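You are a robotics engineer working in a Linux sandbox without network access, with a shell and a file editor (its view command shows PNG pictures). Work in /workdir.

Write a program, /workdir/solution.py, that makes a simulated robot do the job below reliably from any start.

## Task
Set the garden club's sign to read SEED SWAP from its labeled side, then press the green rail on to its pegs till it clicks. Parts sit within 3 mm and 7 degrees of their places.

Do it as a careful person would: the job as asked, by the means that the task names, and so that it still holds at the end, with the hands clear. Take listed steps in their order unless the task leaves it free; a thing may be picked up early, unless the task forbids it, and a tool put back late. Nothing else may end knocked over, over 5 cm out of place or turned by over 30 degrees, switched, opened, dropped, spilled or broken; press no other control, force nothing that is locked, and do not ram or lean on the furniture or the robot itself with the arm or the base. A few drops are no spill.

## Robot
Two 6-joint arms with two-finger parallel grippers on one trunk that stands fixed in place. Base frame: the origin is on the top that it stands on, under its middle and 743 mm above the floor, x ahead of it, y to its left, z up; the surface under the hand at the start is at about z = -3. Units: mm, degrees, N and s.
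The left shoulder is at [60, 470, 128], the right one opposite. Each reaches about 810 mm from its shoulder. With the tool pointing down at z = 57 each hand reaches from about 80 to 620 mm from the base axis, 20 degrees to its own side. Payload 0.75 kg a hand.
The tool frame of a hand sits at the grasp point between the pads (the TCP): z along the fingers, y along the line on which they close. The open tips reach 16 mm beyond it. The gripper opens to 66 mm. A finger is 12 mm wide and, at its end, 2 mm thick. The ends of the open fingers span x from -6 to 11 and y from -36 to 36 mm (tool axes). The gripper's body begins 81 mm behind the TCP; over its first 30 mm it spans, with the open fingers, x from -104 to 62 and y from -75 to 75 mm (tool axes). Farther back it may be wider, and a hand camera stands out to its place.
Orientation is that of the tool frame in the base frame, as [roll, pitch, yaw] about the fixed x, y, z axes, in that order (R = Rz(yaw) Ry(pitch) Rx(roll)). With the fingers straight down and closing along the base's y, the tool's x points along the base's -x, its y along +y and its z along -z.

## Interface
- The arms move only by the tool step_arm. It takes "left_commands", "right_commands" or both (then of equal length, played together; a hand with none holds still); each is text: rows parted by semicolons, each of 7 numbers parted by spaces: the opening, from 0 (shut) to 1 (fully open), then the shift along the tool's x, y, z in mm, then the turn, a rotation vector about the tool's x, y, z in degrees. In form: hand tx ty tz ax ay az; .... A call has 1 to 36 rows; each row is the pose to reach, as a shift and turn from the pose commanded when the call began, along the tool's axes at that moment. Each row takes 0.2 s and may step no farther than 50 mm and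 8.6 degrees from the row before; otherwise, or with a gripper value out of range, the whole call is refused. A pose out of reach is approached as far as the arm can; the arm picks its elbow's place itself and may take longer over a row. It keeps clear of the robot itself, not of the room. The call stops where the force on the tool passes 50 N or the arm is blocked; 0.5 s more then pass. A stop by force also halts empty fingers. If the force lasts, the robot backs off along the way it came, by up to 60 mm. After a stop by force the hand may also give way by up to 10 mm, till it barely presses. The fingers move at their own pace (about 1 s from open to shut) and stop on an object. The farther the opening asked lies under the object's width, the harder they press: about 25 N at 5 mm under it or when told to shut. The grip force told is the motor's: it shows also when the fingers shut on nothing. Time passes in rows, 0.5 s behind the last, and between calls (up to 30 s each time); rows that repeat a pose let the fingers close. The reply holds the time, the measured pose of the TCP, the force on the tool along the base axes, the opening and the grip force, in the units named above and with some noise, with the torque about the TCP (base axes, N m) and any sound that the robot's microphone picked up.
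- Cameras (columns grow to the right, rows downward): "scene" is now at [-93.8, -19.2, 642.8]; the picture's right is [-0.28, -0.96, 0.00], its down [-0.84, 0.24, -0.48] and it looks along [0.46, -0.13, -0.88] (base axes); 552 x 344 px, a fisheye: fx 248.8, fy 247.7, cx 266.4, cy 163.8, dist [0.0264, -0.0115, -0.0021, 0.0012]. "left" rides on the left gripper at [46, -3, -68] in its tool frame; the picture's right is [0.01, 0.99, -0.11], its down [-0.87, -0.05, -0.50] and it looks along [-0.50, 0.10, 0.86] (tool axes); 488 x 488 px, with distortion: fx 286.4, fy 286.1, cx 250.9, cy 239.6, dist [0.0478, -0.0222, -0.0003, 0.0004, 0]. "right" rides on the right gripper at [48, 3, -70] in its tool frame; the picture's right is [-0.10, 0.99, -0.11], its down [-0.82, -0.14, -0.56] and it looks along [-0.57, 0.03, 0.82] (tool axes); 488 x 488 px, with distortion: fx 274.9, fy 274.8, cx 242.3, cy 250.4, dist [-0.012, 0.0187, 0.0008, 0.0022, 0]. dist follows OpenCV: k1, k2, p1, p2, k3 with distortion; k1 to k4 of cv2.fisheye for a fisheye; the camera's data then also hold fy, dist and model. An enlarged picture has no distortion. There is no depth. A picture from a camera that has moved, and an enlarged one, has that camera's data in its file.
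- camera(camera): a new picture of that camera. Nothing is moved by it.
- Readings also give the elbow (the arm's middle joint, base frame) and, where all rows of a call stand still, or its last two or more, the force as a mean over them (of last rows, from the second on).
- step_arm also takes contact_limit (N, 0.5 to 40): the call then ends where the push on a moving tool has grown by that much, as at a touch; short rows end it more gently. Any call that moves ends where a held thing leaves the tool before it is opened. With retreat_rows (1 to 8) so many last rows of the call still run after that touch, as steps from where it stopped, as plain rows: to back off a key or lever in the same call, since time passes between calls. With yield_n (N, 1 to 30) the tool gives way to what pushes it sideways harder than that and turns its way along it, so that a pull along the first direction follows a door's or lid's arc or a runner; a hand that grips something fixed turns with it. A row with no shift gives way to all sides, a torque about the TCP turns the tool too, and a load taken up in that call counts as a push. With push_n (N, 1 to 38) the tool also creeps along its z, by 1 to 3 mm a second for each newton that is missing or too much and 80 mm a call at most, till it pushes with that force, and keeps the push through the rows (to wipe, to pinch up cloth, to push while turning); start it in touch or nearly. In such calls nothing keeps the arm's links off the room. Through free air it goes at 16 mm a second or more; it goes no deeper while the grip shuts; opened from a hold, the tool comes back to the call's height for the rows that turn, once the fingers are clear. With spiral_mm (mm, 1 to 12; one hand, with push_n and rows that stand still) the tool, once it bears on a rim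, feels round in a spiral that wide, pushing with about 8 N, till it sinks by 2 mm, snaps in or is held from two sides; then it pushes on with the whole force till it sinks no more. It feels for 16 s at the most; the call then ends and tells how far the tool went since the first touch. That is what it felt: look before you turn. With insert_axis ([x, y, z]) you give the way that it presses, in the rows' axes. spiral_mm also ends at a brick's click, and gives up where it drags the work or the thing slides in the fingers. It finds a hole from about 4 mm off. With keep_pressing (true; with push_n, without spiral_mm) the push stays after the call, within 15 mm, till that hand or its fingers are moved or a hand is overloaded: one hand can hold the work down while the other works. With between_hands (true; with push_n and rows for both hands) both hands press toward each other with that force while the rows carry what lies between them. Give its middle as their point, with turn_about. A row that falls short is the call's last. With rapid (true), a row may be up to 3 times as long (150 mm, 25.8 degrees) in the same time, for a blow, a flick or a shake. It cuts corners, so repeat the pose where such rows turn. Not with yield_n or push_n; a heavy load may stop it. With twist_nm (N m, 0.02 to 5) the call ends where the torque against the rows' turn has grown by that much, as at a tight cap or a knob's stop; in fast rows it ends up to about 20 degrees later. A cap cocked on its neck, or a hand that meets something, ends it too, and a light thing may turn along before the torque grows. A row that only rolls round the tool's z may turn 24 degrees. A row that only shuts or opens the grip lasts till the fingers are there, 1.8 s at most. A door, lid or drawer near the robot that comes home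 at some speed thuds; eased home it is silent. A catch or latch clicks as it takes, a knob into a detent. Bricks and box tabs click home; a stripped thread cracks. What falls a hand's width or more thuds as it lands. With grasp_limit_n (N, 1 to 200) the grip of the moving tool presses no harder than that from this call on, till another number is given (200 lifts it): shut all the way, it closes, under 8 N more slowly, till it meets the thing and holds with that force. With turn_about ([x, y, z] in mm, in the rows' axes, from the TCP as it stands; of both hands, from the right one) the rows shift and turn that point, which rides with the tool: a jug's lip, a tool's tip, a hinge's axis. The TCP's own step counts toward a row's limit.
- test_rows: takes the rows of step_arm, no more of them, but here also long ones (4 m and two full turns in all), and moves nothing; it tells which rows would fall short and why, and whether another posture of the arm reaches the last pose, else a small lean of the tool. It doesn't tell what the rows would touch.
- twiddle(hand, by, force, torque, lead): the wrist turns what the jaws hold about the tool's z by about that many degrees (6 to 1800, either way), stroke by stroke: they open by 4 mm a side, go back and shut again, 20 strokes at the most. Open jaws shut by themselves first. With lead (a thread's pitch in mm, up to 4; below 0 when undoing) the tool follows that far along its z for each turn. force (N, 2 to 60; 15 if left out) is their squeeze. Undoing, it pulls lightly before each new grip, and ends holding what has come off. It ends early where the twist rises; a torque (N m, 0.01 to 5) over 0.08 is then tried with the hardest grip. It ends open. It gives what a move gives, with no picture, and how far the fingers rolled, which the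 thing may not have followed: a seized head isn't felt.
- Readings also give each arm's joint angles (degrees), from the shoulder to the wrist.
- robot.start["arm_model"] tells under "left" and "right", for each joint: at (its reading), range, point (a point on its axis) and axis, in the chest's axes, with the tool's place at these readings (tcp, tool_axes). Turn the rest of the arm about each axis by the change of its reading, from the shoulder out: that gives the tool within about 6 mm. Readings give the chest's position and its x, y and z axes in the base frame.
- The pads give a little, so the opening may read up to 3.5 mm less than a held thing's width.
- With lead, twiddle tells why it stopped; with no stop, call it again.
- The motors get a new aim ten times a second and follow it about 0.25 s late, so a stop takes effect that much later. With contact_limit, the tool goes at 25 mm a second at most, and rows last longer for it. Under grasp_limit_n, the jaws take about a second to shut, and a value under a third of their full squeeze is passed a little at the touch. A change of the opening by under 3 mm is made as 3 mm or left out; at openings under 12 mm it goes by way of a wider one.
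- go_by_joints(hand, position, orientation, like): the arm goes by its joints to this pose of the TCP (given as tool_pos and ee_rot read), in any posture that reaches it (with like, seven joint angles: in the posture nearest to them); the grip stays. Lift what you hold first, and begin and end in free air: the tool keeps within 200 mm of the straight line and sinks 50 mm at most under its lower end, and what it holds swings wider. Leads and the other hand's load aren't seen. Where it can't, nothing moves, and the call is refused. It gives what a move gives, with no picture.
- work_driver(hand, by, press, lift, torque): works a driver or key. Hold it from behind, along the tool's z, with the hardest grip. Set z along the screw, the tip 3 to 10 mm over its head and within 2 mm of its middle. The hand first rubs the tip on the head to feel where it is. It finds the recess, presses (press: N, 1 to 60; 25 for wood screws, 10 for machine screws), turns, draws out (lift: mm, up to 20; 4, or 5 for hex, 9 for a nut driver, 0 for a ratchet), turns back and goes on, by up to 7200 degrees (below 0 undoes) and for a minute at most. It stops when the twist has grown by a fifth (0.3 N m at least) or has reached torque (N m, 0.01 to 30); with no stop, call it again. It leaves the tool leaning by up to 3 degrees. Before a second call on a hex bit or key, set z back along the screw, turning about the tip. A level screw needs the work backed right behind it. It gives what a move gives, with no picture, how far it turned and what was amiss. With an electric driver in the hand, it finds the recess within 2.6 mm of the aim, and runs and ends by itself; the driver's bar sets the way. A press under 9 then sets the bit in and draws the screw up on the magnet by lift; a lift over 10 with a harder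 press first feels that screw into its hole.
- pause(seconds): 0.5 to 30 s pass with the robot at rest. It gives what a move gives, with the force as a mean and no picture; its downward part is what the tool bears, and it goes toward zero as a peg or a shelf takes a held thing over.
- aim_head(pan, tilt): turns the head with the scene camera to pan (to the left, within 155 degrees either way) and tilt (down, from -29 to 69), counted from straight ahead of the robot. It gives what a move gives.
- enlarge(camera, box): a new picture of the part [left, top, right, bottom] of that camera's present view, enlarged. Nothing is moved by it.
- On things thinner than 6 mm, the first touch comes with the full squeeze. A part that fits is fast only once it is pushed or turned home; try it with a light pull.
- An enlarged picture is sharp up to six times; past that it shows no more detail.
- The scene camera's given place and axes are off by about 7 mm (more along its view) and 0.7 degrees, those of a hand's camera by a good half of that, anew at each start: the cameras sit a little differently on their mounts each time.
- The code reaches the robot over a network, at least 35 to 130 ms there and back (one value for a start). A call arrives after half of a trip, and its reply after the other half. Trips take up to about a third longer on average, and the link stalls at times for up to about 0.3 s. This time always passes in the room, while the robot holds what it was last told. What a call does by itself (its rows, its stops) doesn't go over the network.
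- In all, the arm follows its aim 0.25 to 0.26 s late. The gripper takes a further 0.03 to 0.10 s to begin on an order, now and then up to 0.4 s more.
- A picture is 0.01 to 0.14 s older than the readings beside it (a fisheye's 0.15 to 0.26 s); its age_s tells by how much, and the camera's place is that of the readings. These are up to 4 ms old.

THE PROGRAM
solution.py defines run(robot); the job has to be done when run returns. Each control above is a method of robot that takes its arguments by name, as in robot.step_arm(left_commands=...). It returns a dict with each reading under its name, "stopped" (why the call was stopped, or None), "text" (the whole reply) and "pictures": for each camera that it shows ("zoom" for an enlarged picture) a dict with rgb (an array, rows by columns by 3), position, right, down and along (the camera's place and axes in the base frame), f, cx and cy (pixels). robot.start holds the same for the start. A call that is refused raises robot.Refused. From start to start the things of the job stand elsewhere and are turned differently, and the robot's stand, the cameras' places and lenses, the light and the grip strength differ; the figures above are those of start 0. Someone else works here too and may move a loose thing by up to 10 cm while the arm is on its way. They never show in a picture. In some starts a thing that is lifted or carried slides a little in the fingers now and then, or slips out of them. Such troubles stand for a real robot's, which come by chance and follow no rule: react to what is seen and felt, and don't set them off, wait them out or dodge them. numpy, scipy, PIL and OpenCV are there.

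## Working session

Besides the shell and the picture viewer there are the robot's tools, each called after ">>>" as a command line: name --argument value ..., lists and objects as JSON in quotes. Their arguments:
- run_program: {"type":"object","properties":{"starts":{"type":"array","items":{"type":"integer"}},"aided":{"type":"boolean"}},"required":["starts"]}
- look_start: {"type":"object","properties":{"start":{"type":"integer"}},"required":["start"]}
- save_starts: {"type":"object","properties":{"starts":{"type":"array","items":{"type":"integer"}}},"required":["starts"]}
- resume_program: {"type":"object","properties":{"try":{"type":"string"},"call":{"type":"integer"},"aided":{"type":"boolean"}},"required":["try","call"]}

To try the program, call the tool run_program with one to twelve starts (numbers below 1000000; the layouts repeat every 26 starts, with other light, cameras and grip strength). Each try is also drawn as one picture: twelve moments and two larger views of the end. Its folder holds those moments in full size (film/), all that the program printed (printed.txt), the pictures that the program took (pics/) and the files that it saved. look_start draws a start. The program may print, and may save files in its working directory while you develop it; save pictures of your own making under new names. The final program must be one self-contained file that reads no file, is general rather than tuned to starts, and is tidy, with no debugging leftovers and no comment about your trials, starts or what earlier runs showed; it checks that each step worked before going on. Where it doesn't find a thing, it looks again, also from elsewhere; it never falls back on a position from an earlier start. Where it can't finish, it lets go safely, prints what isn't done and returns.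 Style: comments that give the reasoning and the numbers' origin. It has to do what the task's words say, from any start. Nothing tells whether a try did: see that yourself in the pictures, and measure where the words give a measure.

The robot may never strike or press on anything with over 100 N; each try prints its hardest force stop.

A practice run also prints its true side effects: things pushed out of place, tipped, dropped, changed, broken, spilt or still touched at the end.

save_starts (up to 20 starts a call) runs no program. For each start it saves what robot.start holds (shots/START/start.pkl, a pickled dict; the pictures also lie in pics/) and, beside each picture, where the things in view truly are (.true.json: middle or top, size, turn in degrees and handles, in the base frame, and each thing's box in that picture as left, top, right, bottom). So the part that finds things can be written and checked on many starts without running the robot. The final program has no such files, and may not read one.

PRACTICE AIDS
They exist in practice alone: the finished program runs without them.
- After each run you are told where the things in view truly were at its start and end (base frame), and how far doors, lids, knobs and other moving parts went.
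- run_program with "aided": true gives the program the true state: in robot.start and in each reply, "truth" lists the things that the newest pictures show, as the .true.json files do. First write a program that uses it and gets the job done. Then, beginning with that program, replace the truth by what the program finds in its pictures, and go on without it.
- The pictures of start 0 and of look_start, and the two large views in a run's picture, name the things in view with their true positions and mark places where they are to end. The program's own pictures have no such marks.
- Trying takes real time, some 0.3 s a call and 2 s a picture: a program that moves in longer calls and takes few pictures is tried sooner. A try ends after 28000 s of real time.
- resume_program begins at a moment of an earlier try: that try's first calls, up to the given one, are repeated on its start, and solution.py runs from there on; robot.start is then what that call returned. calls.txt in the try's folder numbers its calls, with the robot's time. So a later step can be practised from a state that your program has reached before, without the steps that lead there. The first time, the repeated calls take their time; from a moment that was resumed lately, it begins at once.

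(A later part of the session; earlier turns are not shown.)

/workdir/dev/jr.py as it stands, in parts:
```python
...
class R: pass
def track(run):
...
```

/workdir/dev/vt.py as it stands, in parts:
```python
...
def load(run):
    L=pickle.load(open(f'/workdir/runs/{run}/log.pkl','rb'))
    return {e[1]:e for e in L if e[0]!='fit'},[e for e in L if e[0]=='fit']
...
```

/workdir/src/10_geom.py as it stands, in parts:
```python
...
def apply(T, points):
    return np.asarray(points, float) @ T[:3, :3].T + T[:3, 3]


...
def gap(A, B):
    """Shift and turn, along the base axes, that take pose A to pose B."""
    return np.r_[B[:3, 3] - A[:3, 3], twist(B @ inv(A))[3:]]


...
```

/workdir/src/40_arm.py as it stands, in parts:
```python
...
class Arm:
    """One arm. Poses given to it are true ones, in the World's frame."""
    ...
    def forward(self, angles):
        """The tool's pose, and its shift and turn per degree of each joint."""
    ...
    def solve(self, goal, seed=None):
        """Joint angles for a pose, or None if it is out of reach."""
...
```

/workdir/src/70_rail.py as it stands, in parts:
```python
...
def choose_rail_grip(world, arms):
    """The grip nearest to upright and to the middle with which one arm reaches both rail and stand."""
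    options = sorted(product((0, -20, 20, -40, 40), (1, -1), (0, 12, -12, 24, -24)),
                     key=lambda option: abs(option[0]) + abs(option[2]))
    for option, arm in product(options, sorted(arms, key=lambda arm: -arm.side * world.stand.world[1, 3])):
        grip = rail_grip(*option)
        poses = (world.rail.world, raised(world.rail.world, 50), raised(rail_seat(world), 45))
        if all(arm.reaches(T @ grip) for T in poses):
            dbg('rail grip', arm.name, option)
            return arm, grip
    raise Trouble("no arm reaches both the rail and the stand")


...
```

View /workdir/tmp/b.png

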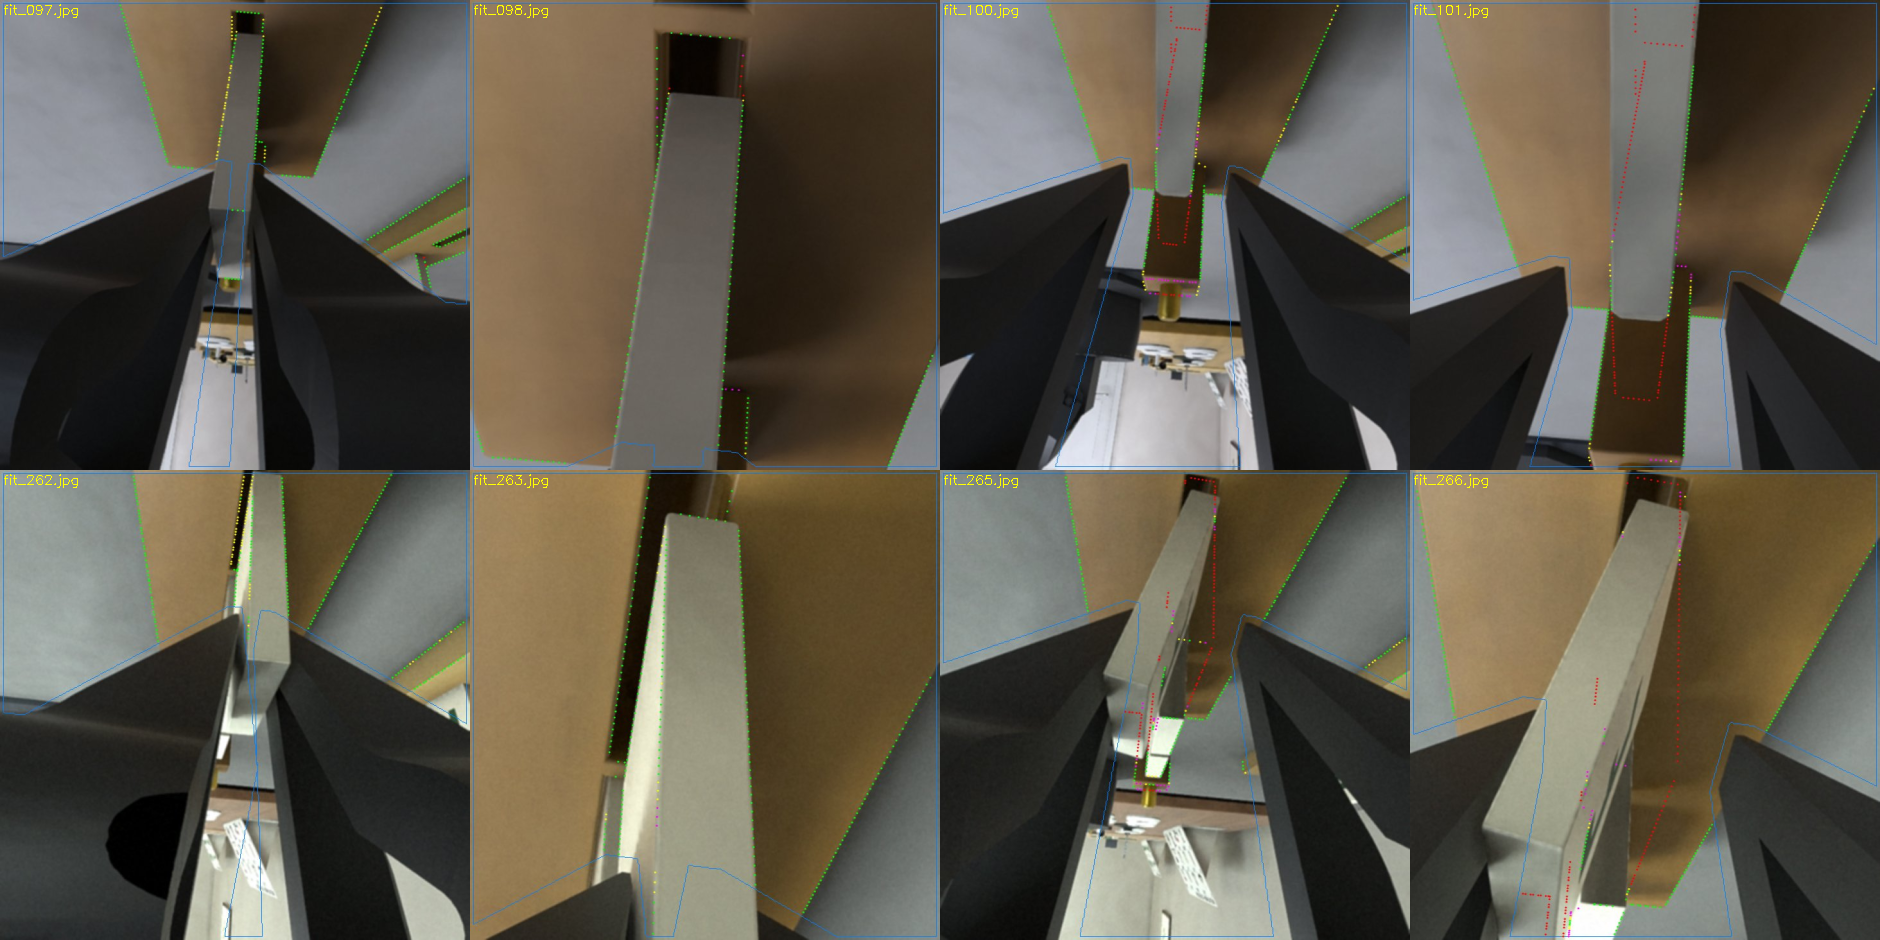

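```bash
cd /workdir/dev; cat > t9.py <<'E'
from jr import *
import sys
def nudges(run):
    calls,fits=load(run); r=R(); r.start=calls[0][3]; arms={n:Arm(r,n) for n in ('left','right')}
    looks={-k:v[2] for k,v in calls.items() if k<0}
    for n,h,k,da,dq,lag,q,t in track(run):
        b=looks.get(n-1); a=looks.get(n+2) if n+1 not in looks else looks[n+1]
        if a is None or b is None or k>2 or abs(da[2])>.01: continue
        A=arms[h]; aim=q+lag
        J=A.forward(b['angles'])[1]; p=apply(b['after'],[20,0,54]); J[:3]+=np.radians(np.cross(J[3:].T,p-b['after'][:3,3])).T
        g=gap(b['after'],a['after']); g[:3]=apply(a['after'],[20,0,54])-p
        res=g-J@(a['angles']-b['angles'])
        ex=np.linalg.solve(J[np.ix_([0,1,2,5],[0,1,4,5])],res[[0,1,2,5]])
        yield n,h,aim-b['angles'],a['angles']-b['angles'],ex,q,da
if __name__=='__main__':
  for run,lo,hi in (('010_start4',75,99),('010_start8',240,264),('010_start1',35,104),('010_start2',60,200)):
    print(run)
    for n,h,pull,dq,ex,q,da in nudges(run):
        if lo<=n<=hi: print(n,h[0],'aim-q',' '.join('%5.2f'%x for x in pull),'| dq',' '.join('%5.2f'%x for x in dq),'| extra j1 j2 j6 j7',' '.join('%5.2f'%x for x in ex),q.round().astype(int)[1:3])
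E
python3 t9.py
```

```text
010_start4
80 l aim-q  0.36 -0.11 -0.63 -0.22 -0.38  0.48 | dq  0.06  0.27 -0.03  0.00  0.03  0.08 | extra j1 j2 j6 j7 -0.01 -0.00  0.03 -0.01 [38 64]
83 l aim-q  0.32 -0.38 -0.60 -0.23 -0.86  0.49 | dq  0.25  0.04  0.04 -0.34 -0.27  0.33 | extra j1 j2 j6 j7  0.02 -0.01 -0.02  0.01 [38 64]
86 l aim-q -0.20 -0.42 -0.64  0.11 -0.91  0.26 | dq -0.11  0.08 -0.15  0.22 -0.71  0.02 | extra j1 j2 j6 j7 -0.01  0.00  0.07  0.03 [38 64]
89 l aim-q -0.08 -0.50 -0.49 -0.11  0.77  0.08 | dq -0.03 -0.06  0.09  0.03  1.11 -0.06 | extra j1 j2 j6 j7  0.02  0.01 -0.10  0.02 [38 64]
92 l aim-q -0.05 -0.43 -0.58 -0.14 -0.88 -0.01 | dq  0.01  0.05 -0.09 -0.12 -0.18  0.03 | extra j1 j2 j6 j7 -0.01 -0.02  0.08 -0.03 [38 64]
010_start8
251 l aim-q -0.12 -0.72 -0.33  0.05 -0.01 -0.17 | dq -0.02 -0.02  0.21  0.09  0.02 -0.10 | extra j1 j2 j6 j7 -0.04 -0.00 -0.04 -0.02 [38 64]
254 l aim-q -0.09 -0.70 -0.54 -0.04 -0.74 -0.07 | dq -0.02 -0.01  0.04 -0.13 -0.50 -0.06 | extra j1 j2 j6 j7  0.04  0.02 -0.27  0.02 [38 64]
257 l aim-q -0.08 -0.69 -0.58  0.09  0.47  0.10 | dq  0.01  0.02 -0.05  0.02  0.24  0.02 | extra j1 j2 j6 j7 -0.06 -0.10  0.83 -0.04 [38 64]
010_start1
40 r aim-q  0.21  0.27 -0.52 -0.30 -0.37 -0.45 | dq  0.20  0.24 -0.07 -0.22 -0.47 -0.09 | extra j1 j2 j6 j7 -0.07  0.03  0.02 -0.08 [ 12 107]
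43 r aim-q  0.22  0.02 -0.45 -0.09  0.25  0.37 | dq  0.04  0.24  0.06  0.00  0.16  0.20 | extra j1 j2 j6 j7  0.07  0.01 -0.00  0.03 [ 12 107]
46 r aim-q  0.15 -0.21 -0.50 -0.09 -0.11  0.17 | dq -0.00 -0.00  0.00  0.00 -0.00 -0.00 | extra j1 j2 j6 j7  0.00 -0.00  0.01  0.02 [ 12 107]
49 r aim-q  0.15 -0.21 -0.50 -0.09 -0.20  0.17 | dq -0.01  0.06 -0.03 -0.00 -0.00  0.01 | extra j1 j2 j6 j7  0.01  0.01  0.02  0.00 [ 12 107]
52 r aim-q  0.15 -0.28 -0.48 -0.09 -0.30  0.25 | dq -0.02  0.01 -0.03  0.00 -0.28  0.12 | extra j1 j2 j6 j7 -0.01 -0.01 -0.00  0.05 [ 12 107]
69 r aim-q -0.00 -0.26  0.04  0.30 -1.24 -0.20 | dq  0.04  0.30  0.09  0.06 -0.79  0.00 | extra j1 j2 j6 j7 -0.04 -0.01 -0.01  0.02 [41 63]
71 r aim-q -0.02 -0.56 -0.06  0.24 -0.66 -0.20 | dq  0.00  0.00 -0.00  0.00  0.00 -0.00 | extra j1 j2 j6 j7  0.00  0.00  0.00  0.00 [41 63]
73 r aim-q -0.02 -0.56 -0.06  0.24 -0.87 -0.20 | dq -0.01  0.01  0.23  0.01 -0.77 -0.01 | extra j1 j2 j6 j7 -0.01 -0.02  0.00  0.04 [41 63]
87 r aim-q -0.31  0.13 -0.16  0.39  0.01 -1.12 | dq  0.00  0.39 -0.00  0.01  0.01 -0.49 | extra j1 j2 j6 j7 -0.01  0.02 -0.02  0.00 [ -8 131]
90 r aim-q -0.36 -0.26 -0.15  0.38 -0.15 -0.65 | dq -0.00 -0.00 -0.00 -0.00  0.00  0.00 | extra j1 j2 j6 j7  0.00  0.00 -0.00  0.00 [ -8 131]
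93 r aim-q -0.41 -0.26 -0.16  0.38 -0.18 -0.65 | dq -0.10  0.16  0.03  0.25 -0.30 -0.42 | extra j1 j2 j6 j7  0.00 -0.03 -0.02  0.01 [ -8 131]
96 r aim-q -0.52 -0.43 -0.19  0.13  0.06  0.18 | dq -0.19 -0.01  0.02 -0.01  0.01  0.01 | extra j1 j2 j6 j7 -0.01  0.00 -0.04 -0.01 [ -8 131]
010_start2
67 l aim-q -0.01 -0.49 -0.26 -0.01 -0.13  0.45 | dq -0.02  0.01  0.00  0.02 -0.00  0.24 | extra j1 j2 j6 j7  0.00 -0.00 -0.01 -0.12 [41 59]
70 l aim-q  0.00 -0.50 -0.26 -0.03 -0.13  0.35 | dq  0.00  0.00 -0.00 -0.00  0.00  0.00 | extra j1 j2 j6 j7 -0.00  0.00 -0.00 -0.01 [41 59]
73 l aim-q  0.00 -0.50 -0.26 -0.03 -0.13  0.43 | dq  0.00 -0.00  0.00  0.00 -0.00 -0.00 | extra j1 j2 j6 j7 -0.00  0.00 -0.00  0.00 [41 59]
76 l aim-q  0.00 -0.50 -0.26 -0.03 -0.13  0.53 | dq -0.01 -0.07  0.11  0.01 -0.14  0.26 | extra j1 j2 j6 j7  0.01  0.02 -0.06  0.01 [41 59]
79 l aim-q -0.00 -0.43 -0.37 -0.04 -0.03 -0.10 | dq -0.00  0.00 -0.00  0.00  0.00  0.01 | extra j1 j2 j6 j7  0.00 -0.00  0.00 -0.00 [41 59]
134 r aim-q  0.36 -0.20 -0.16 -0.15 -0.47  0.51 | dq  0.21  0.20  0.02 -0.20 -0.54  0.41 | extra j1 j2 j6 j7 -0.01  0.00  0.05 -0.01 [18 96]
137 r aim-q  0.27 -0.39 -0.18  0.05  0.04 -0.04 | dq  0.08 -0.00  0.00 -0.01  0.00  0.03 | extra j1 j2 j6 j7  0.02 -0.00 -0.01  0.04 [18 96]
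140 r aim-q  0.20 -0.39 -0.18  0.06  0.18 -0.25 | dq -0.00 -0.03  0.04 -0.02  0.01 -0.26 | extra j1 j2 j6 j7  0.01  0.01 -0.06 -0.00 [18 96]
143 r aim-q  0.20 -0.37 -0.22  0.08  0.30  0.01 | dq -0.00  0.00 -0.00 -0.00 -0.00 -0.00 | extra j1 j2 j6 j7 -0.00 -0.00  0.00  0.01 [18 96]
146 r aim-q  0.20 -0.37 -0.22  0.08  0.42 -0.02 | dq  0.09  0.01  0.02  0.01  0.44  0.11 | extra j1 j2 j6 j7 -0.00 -0.01  0.03 -0.05 [18 96]
176 l aim-q -0.01 -0.45  0.44 -0.01 -0.67  0.33 | dq  0.00 -0.05  0.78 -0.00 -0.87  0.22 | extra j1 j2 j6 j7  0.01 -0.06 -0.07  0.04 [26 84]
179 l aim-q -0.02 -0.40 -0.34 -0.00 -0.25  0.07 | dq -0.00 -0.00  0.02  0.02 -0.07 -0.03 | extra j1 j2 j6 j7 -0.00 -0.01 -0.00 -0.02 [26 84]
182 l aim-q -0.03 -0.39 -0.36 -0.03 -0.49  0.11 | dq  0.03  0.10  0.02 -0.09 -0.79  0.02 | extra j1 j2 j6 j7 -0.04  0.01  0.02 -0.04 [26 84]
185 l aim-q  0.03 -0.49 -0.38  0.06  0.64  0.24 | dq  0.02  0.00 -0.02 -0.00  0.18  0.03 | extra j1 j2 j6 j7 -0.01  0.01 -0.00 -0.03 [26 84]
188 l aim-q  0.08 -0.49 -0.36  0.07  0.62  0.32 | dq -0.04  0.03  0.02  0.02  0.22  0.34 | extra j1 j2 j6 j7  0.03 -0.03  0.03  0.02 [26 84]
```

```bash
cd /workdir/dev; cat > t10.py <<'E'
from jr import *
import sys
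for run in sys.argv[1:]:
    T=track(run); calls,_=load(run)
    nr=int([l for l in open(f'../runs/{run}/printed.txt') if 'rail grip' in l or 'cpu' in l][0].replace('cpu','[9999]').split(']')[0][1:])
    for h in ('left','right'):
        D=[t for t in T if t[1]==h and t[0]<nr]
        dq=np.array([t[4] for t in D]); lag=np.array([t[5] for t in D]); k=np.array([t[2] for t in D]); out=''
        for j in range(6):
            out+=' |'
            for sg in (1,-1):
                s=(sg*dq[:,j]>.25)&(k<12)
                out+=' %5.2f~%.2f'%(np.median(lag[s,j]),1.48*np.median(abs(lag[s,j]-np.median(lag[s,j])))) if s.sum()>1 else '           '
        print(run[4:],h[0],out)
E
python3 t10.py 006_start0 010_start{1,2,4,8}; python3 jr.py 010_start2 20 60;  python3 jr.py 010_start2 205 216; python3 jr.py 010_start1 320 329
```

```text
start0 l  |  0.13~0.06  0.00~0.10 | -0.17~0.14 -1.31~0.26 |  0.08~0.22 -0.91~0.18 |  0.09~0.16 -0.10~0.05 |  0.18~0.22 -0.18~0.26 |  0.17~0.12 -0.04~0.17
start0 r  |  0.15~0.14 -0.06~0.02 | -0.23~0.12 -1.24~0.52 | -0.19~0.37 -1.05~0.37 | -0.01~0.17 -0.12~0.20 |  0.34~0.24 -0.07~0.22 |  0.08~0.08 -0.14~0.41
start1 l  |  0.14~0.20  0.06~0.01 | -0.28~0.19 -1.17~0.36 |  0.02~0.43 -1.16~0.24 |  0.10~0.02 -0.17~0.11 |  0.34~0.40 -0.31~0.29 | -0.11~0.21 -0.12~0.05
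start1 r  | -0.03~0.10 -0.24~0.23 | -0.05~0.34 -1.10~0.64 | -0.11~0.28 -0.76~0.26 |  0.18~0.22 -0.04~0.19 |  0.04~0.17 -0.11~0.25 |  0.00~0.29 -0.19~0.27
start2 l  |  0.12~0.14 -0.04~0.06 | -0.19~0.19 -1.35~0.43 | -0.02~0.18 -1.01~0.32 |  0.21~0.10 -0.05~0.16 |  0.10~0.34 -0.18~0.06 |  0.11~0.24  0.09~0.14
start2 r  |            -0.18~0.04 | -0.24~0.17 -1.49~0.38 | -0.03~0.25 -1.06~0.15 | -0.04~0.04 -0.05~0.10 |  0.17~0.17 -0.08~0.27 |  0.03~0.13 -0.06~0.26
start4 l  |                       | -0.19~0.10 -1.83~0.33 | -0.38~0.45 -0.62~0.47 |             0.03~0.21 |  0.09~0.36  0.03~0.17 | -0.00~0.14 -0.02~0.11
start4 r  |            -0.02~0.02 | -0.06~0.14 -1.92~0.55 | -0.04~0.18 -1.13~0.86 |            -0.11~0.14 |  0.03~0.04 -0.20~0.22 |  0.28~0.02 -0.00~0.12
start8 l  | -0.06~0.19 -0.11~0.13 | -0.25~0.19 -1.75~0.37 |  0.03~0.25 -0.70~0.17 |  0.22~0.25 -0.15~0.12 |  0.10~0.30 -0.35~0.23 |  0.05~0.17 -0.02~0.14
start8 r  |  0.05~0.27 -0.11~0.26 | -0.03~0.15 -1.03~0.17 | -0.04~0.30 -1.16~0.45 |  0.09~0.14 -0.08~0.05 |  0.21~0.35 -0.13~0.48 |  0.06~0.34 -0.03~0.27
20 r 17 daim  67.87  42.82 -31.34  -8.48  -2.91 143.89 | dq  67.70  42.60 -30.70  -8.20  -3.00 144.10 | lag -0.02 -0.51 -0.56 -0.39 -0.13  0.09 | [ 60  19  77  -7  91 136]
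22 r  5 daim  -0.37   3.46   9.65  -0.31 -12.33   1.63 | dq  -0.10   3.20   9.00  -0.50 -12.30   1.70 | lag -0.28 -0.25  0.09 -0.20 -0.15  0.02 | [ 60  22  86  -8  78 137]
24 r  6 daim  -0.16   3.25   3.64   0.39  -6.61   0.83 | dq  -0.20   3.40   3.60   0.10  -6.50   1.00 | lag -0.25 -0.40  0.14  0.09 -0.26 -0.14 | [ 60  25  90  -8  72 138]
26 r  4 daim   0.00   0.00   0.00   0.00   0.00   0.00 | dq  -0.10   0.00   0.00   0.20  -0.10  -0.20 | lag -0.15 -0.40  0.14 -0.11 -0.16  0.06 | [ 60  25  90  -8  72 138]
29 r  6 daim   0.20  -2.81  -0.00  -0.00   1.40  -0.34 | dq   0.10  -1.20   0.10   0.00   1.40  -0.10 | lag -0.05 -2.01  0.04 -0.11 -0.16 -0.18 | [ 60  24  90  -8  73 138]
30 r  9 daim   0.09  -3.63 -14.03  -0.23  18.06  -2.78 | dq   0.00  -3.90 -13.00   0.20  17.50  -2.90 | lag  0.04 -1.74 -0.99 -0.54  0.40 -0.06 | [ 60  20  77  -7  91 135]
31 r 31 daim  21.71  20.90 -34.20  10.88  -7.28 -147.08 | dq  21.70  20.00 -34.50  10.50  -7.20 -147.30 | lag  0.05 -0.85 -0.69 -0.16  0.32  0.16 | [ 82  40  42   3  84 -12]
33 r  3 daim  -0.34  -1.51   7.87  -0.69  -6.01  -0.09 | dq  -0.20  -0.30   7.60  -0.80  -5.70   0.00 | lag -0.09 -2.05 -0.42 -0.05  0.01  0.07 | [ 82  40  50   2  78 -12]
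35 r  5 daim   0.18   2.21   7.54   0.61  -8.95  -0.43 | dq   0.00   0.60   7.20   0.20  -8.70  -0.30 | lag  0.09 -0.44 -0.07  0.36 -0.24 -0.06 | [ 82  40  57   3  69 -12]
38 r  2 daim   0.19  -0.00   0.00   0.00   0.08   0.09 | dq   0.20   0.00   0.00   0.00   0.00   0.00 | lag  0.08 -0.44 -0.07  0.36 -0.16  0.02 | [ 82  40  57   3  69 -12]
41 r  8 daim   0.00   1.96  -0.00  -0.00  -0.72  -0.07 | dq  -0.10   1.80   0.20   0.20  -0.90   0.00 | lag  0.18 -0.28 -0.27  0.16  0.02 -0.05 | [ 82  42  57   3  68 -12]
44 r  3 daim   0.00   0.00   0.00   0.00   0.00   0.00 | dq   0.10   0.20   0.00   0.00   0.00   0.00 | lag  0.08 -0.48 -0.27  0.16  0.02 -0.05 | [ 82  42  57   3  68 -12]
47 r  7 daim   0.00   0.55 -22.16  -0.28  21.48   0.86 | dq   0.00   0.50 -21.50  -0.10  21.40   0.80 | lag  0.08 -0.43 -0.93 -0.02  0.10  0.01 | [ 82  43  36   3  90 -12]
48 r 31 daim -88.73 -68.15  73.16  -2.06   4.16   4.02 | dq -88.50 -67.90  72.50  -2.10   4.20   4.10 | lag -0.15 -0.68 -0.27  0.01  0.07 -0.07 | [ -7 -25 108   1  94  -8]
49 l 16 daim  38.64   6.31  14.86  20.20 -31.84 -54.69 | dq  38.50   5.70  14.80  19.90 -31.70 -54.20 | lag  0.19  0.01 -0.16  0.14 -0.08 -0.11 | [ 30 -18 123  18  63 -62]
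51 l  5 daim  -0.76   6.64   9.29   4.54 -13.89  -7.70 | dq  -0.50   6.60   9.20   4.50 -13.80  -7.90 | lag -0.07  0.05 -0.07  0.18 -0.18  0.09 | [ 30 -12 133  23  50 -70]
53 l  6 daim  -0.11   5.59   4.22   4.38  -8.95  -5.98 | dq  -0.10   5.70   4.00   4.30  -8.80  -6.00 | lag -0.08 -0.06  0.15  0.27 -0.33  0.11 | [ 30  -6 137  27  41 -76]
55 l  4 daim   0.00   0.00   0.00   0.00   0.00   0.00 | dq   0.00   0.00   0.00   0.00   0.00   0.20 | lag -0.08 -0.06  0.15  0.27 -0.33 -0.09 | [ 30  -6 137  27  41 -76]
58 l  6 daim  -0.63  -4.26   0.00  -0.00   2.61   0.37 | dq  -0.70  -3.10   0.10  -0.10   2.50   0.50 | lag -0.01 -1.21  0.05  0.37 -0.22 -0.23 | [ 29  -9 137  27  43 -75]
59 l  8 daim   0.82  -7.84 -14.67  -8.55  20.84  13.11 | dq   0.60  -8.00 -13.60  -8.00  20.60  12.60 | lag  0.21 -1.05 -1.01 -0.19  0.02  0.29 | [ 30 -17 123  19  64 -62]
60 l 18 daim  51.09  58.15 -78.69 -18.01  10.17  57.10 | dq  51.50  57.90 -79.40 -18.20  10.60  57.20 | lag -0.20 -0.80 -0.31 -0.00 -0.41  0.18 | [81 41 44  1 74 -5]
206 r  2 daim   0.05  -0.00  -0.00  -0.00   0.26   0.17 | dq   0.00   0.00   0.00   0.00   0.00   0.30 | lag -0.05 -0.44  0.30  0.24 -0.25  0.12 | [ 80  32  75   1  71 -13]
208 r  2 daim   0.04   0.00  -0.00   0.00   0.05   0.00 | dq   0.00   0.00   0.50   0.00  -0.20   0.10 | lag -0.02 -0.44 -0.20  0.24 -0.00  0.02 | [ 80  32  76   1  71 -13]
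210 r  3 daim   0.00   0.00   0.00   0.00   0.00   0.00 | dq   0.00   0.10   0.00   0.00   0.20   0.00 | lag -0.02 -0.54 -0.20  0.24 -0.20  0.02 | [ 80  32  76   1  71 -13]
213 r  6 daim   0.00  -2.32   0.00  -0.00   1.18   0.00 | dq   0.00  -0.60  -0.10   0.20   0.60  -0.20 | lag -0.02 -2.27 -0.10  0.04  0.38  0.22 | [ 80  32  76   1  71 -13]
214 r  8 daim   0.00  -1.83 -15.56   0.09  16.89  -0.14 | dq   0.00  -2.10 -14.60   0.00  17.10   0.30 | lag -0.02 -2.00 -1.06  0.13  0.17 -0.22 | [ 80  30  61   1  88 -13]
215 r  8 daim  -6.99 -36.75  50.45  -0.74 -13.91  -7.45 | dq  -6.80 -37.60  49.40  -0.60 -13.50  -7.40 | lag -0.20 -1.15 -0.01 -0.01 -0.24 -0.27 | [ 74  -8 110   0  75 -20]
321 r  5 daim   0.42   1.58   5.02   0.15  -6.52  -0.74 | dq   0.20   1.60   4.30   0.30  -6.00  -0.80 | lag  0.03 -0.72  0.30  0.15 -0.49 -0.52 | [ 69  42  60   2  69 -30]
323 r  3 daim   0.00   0.00   0.00   0.00   0.00   0.00 | dq   0.00   0.00   0.00   0.00  -0.20  -0.30 | lag  0.03 -0.72  0.30  0.15 -0.29 -0.22 | [ 69  42  60   2  68 -30]
326 r  6 daim  -0.00  -1.89  -0.00  -0.00   1.16   0.24 | dq   0.00  -0.10   0.00   0.10   1.00   0.20 | lag  0.03 -2.50  0.30  0.05 -0.13 -0.18 | [ 69  42  60   2  69 -30]
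327 r  9 daim  -0.33   1.14 -20.25  -0.70  20.49   2.17 | dq  -0.10   0.10 -19.30  -0.70  20.60   2.00 | lag -0.20 -1.47 -0.65  0.05 -0.24 -0.00 | [ 69  42  41   1  90 -28]
328 r 31 daim  -3.16 -33.61  52.28 -11.65   1.68 177.98 | dq  -3.30 -33.60  51.60 -11.50   1.40 177.70 | lag -0.06 -1.48  0.02 -0.10  0.04  0.28 | [ 65   8  93 -10  91 150]
```

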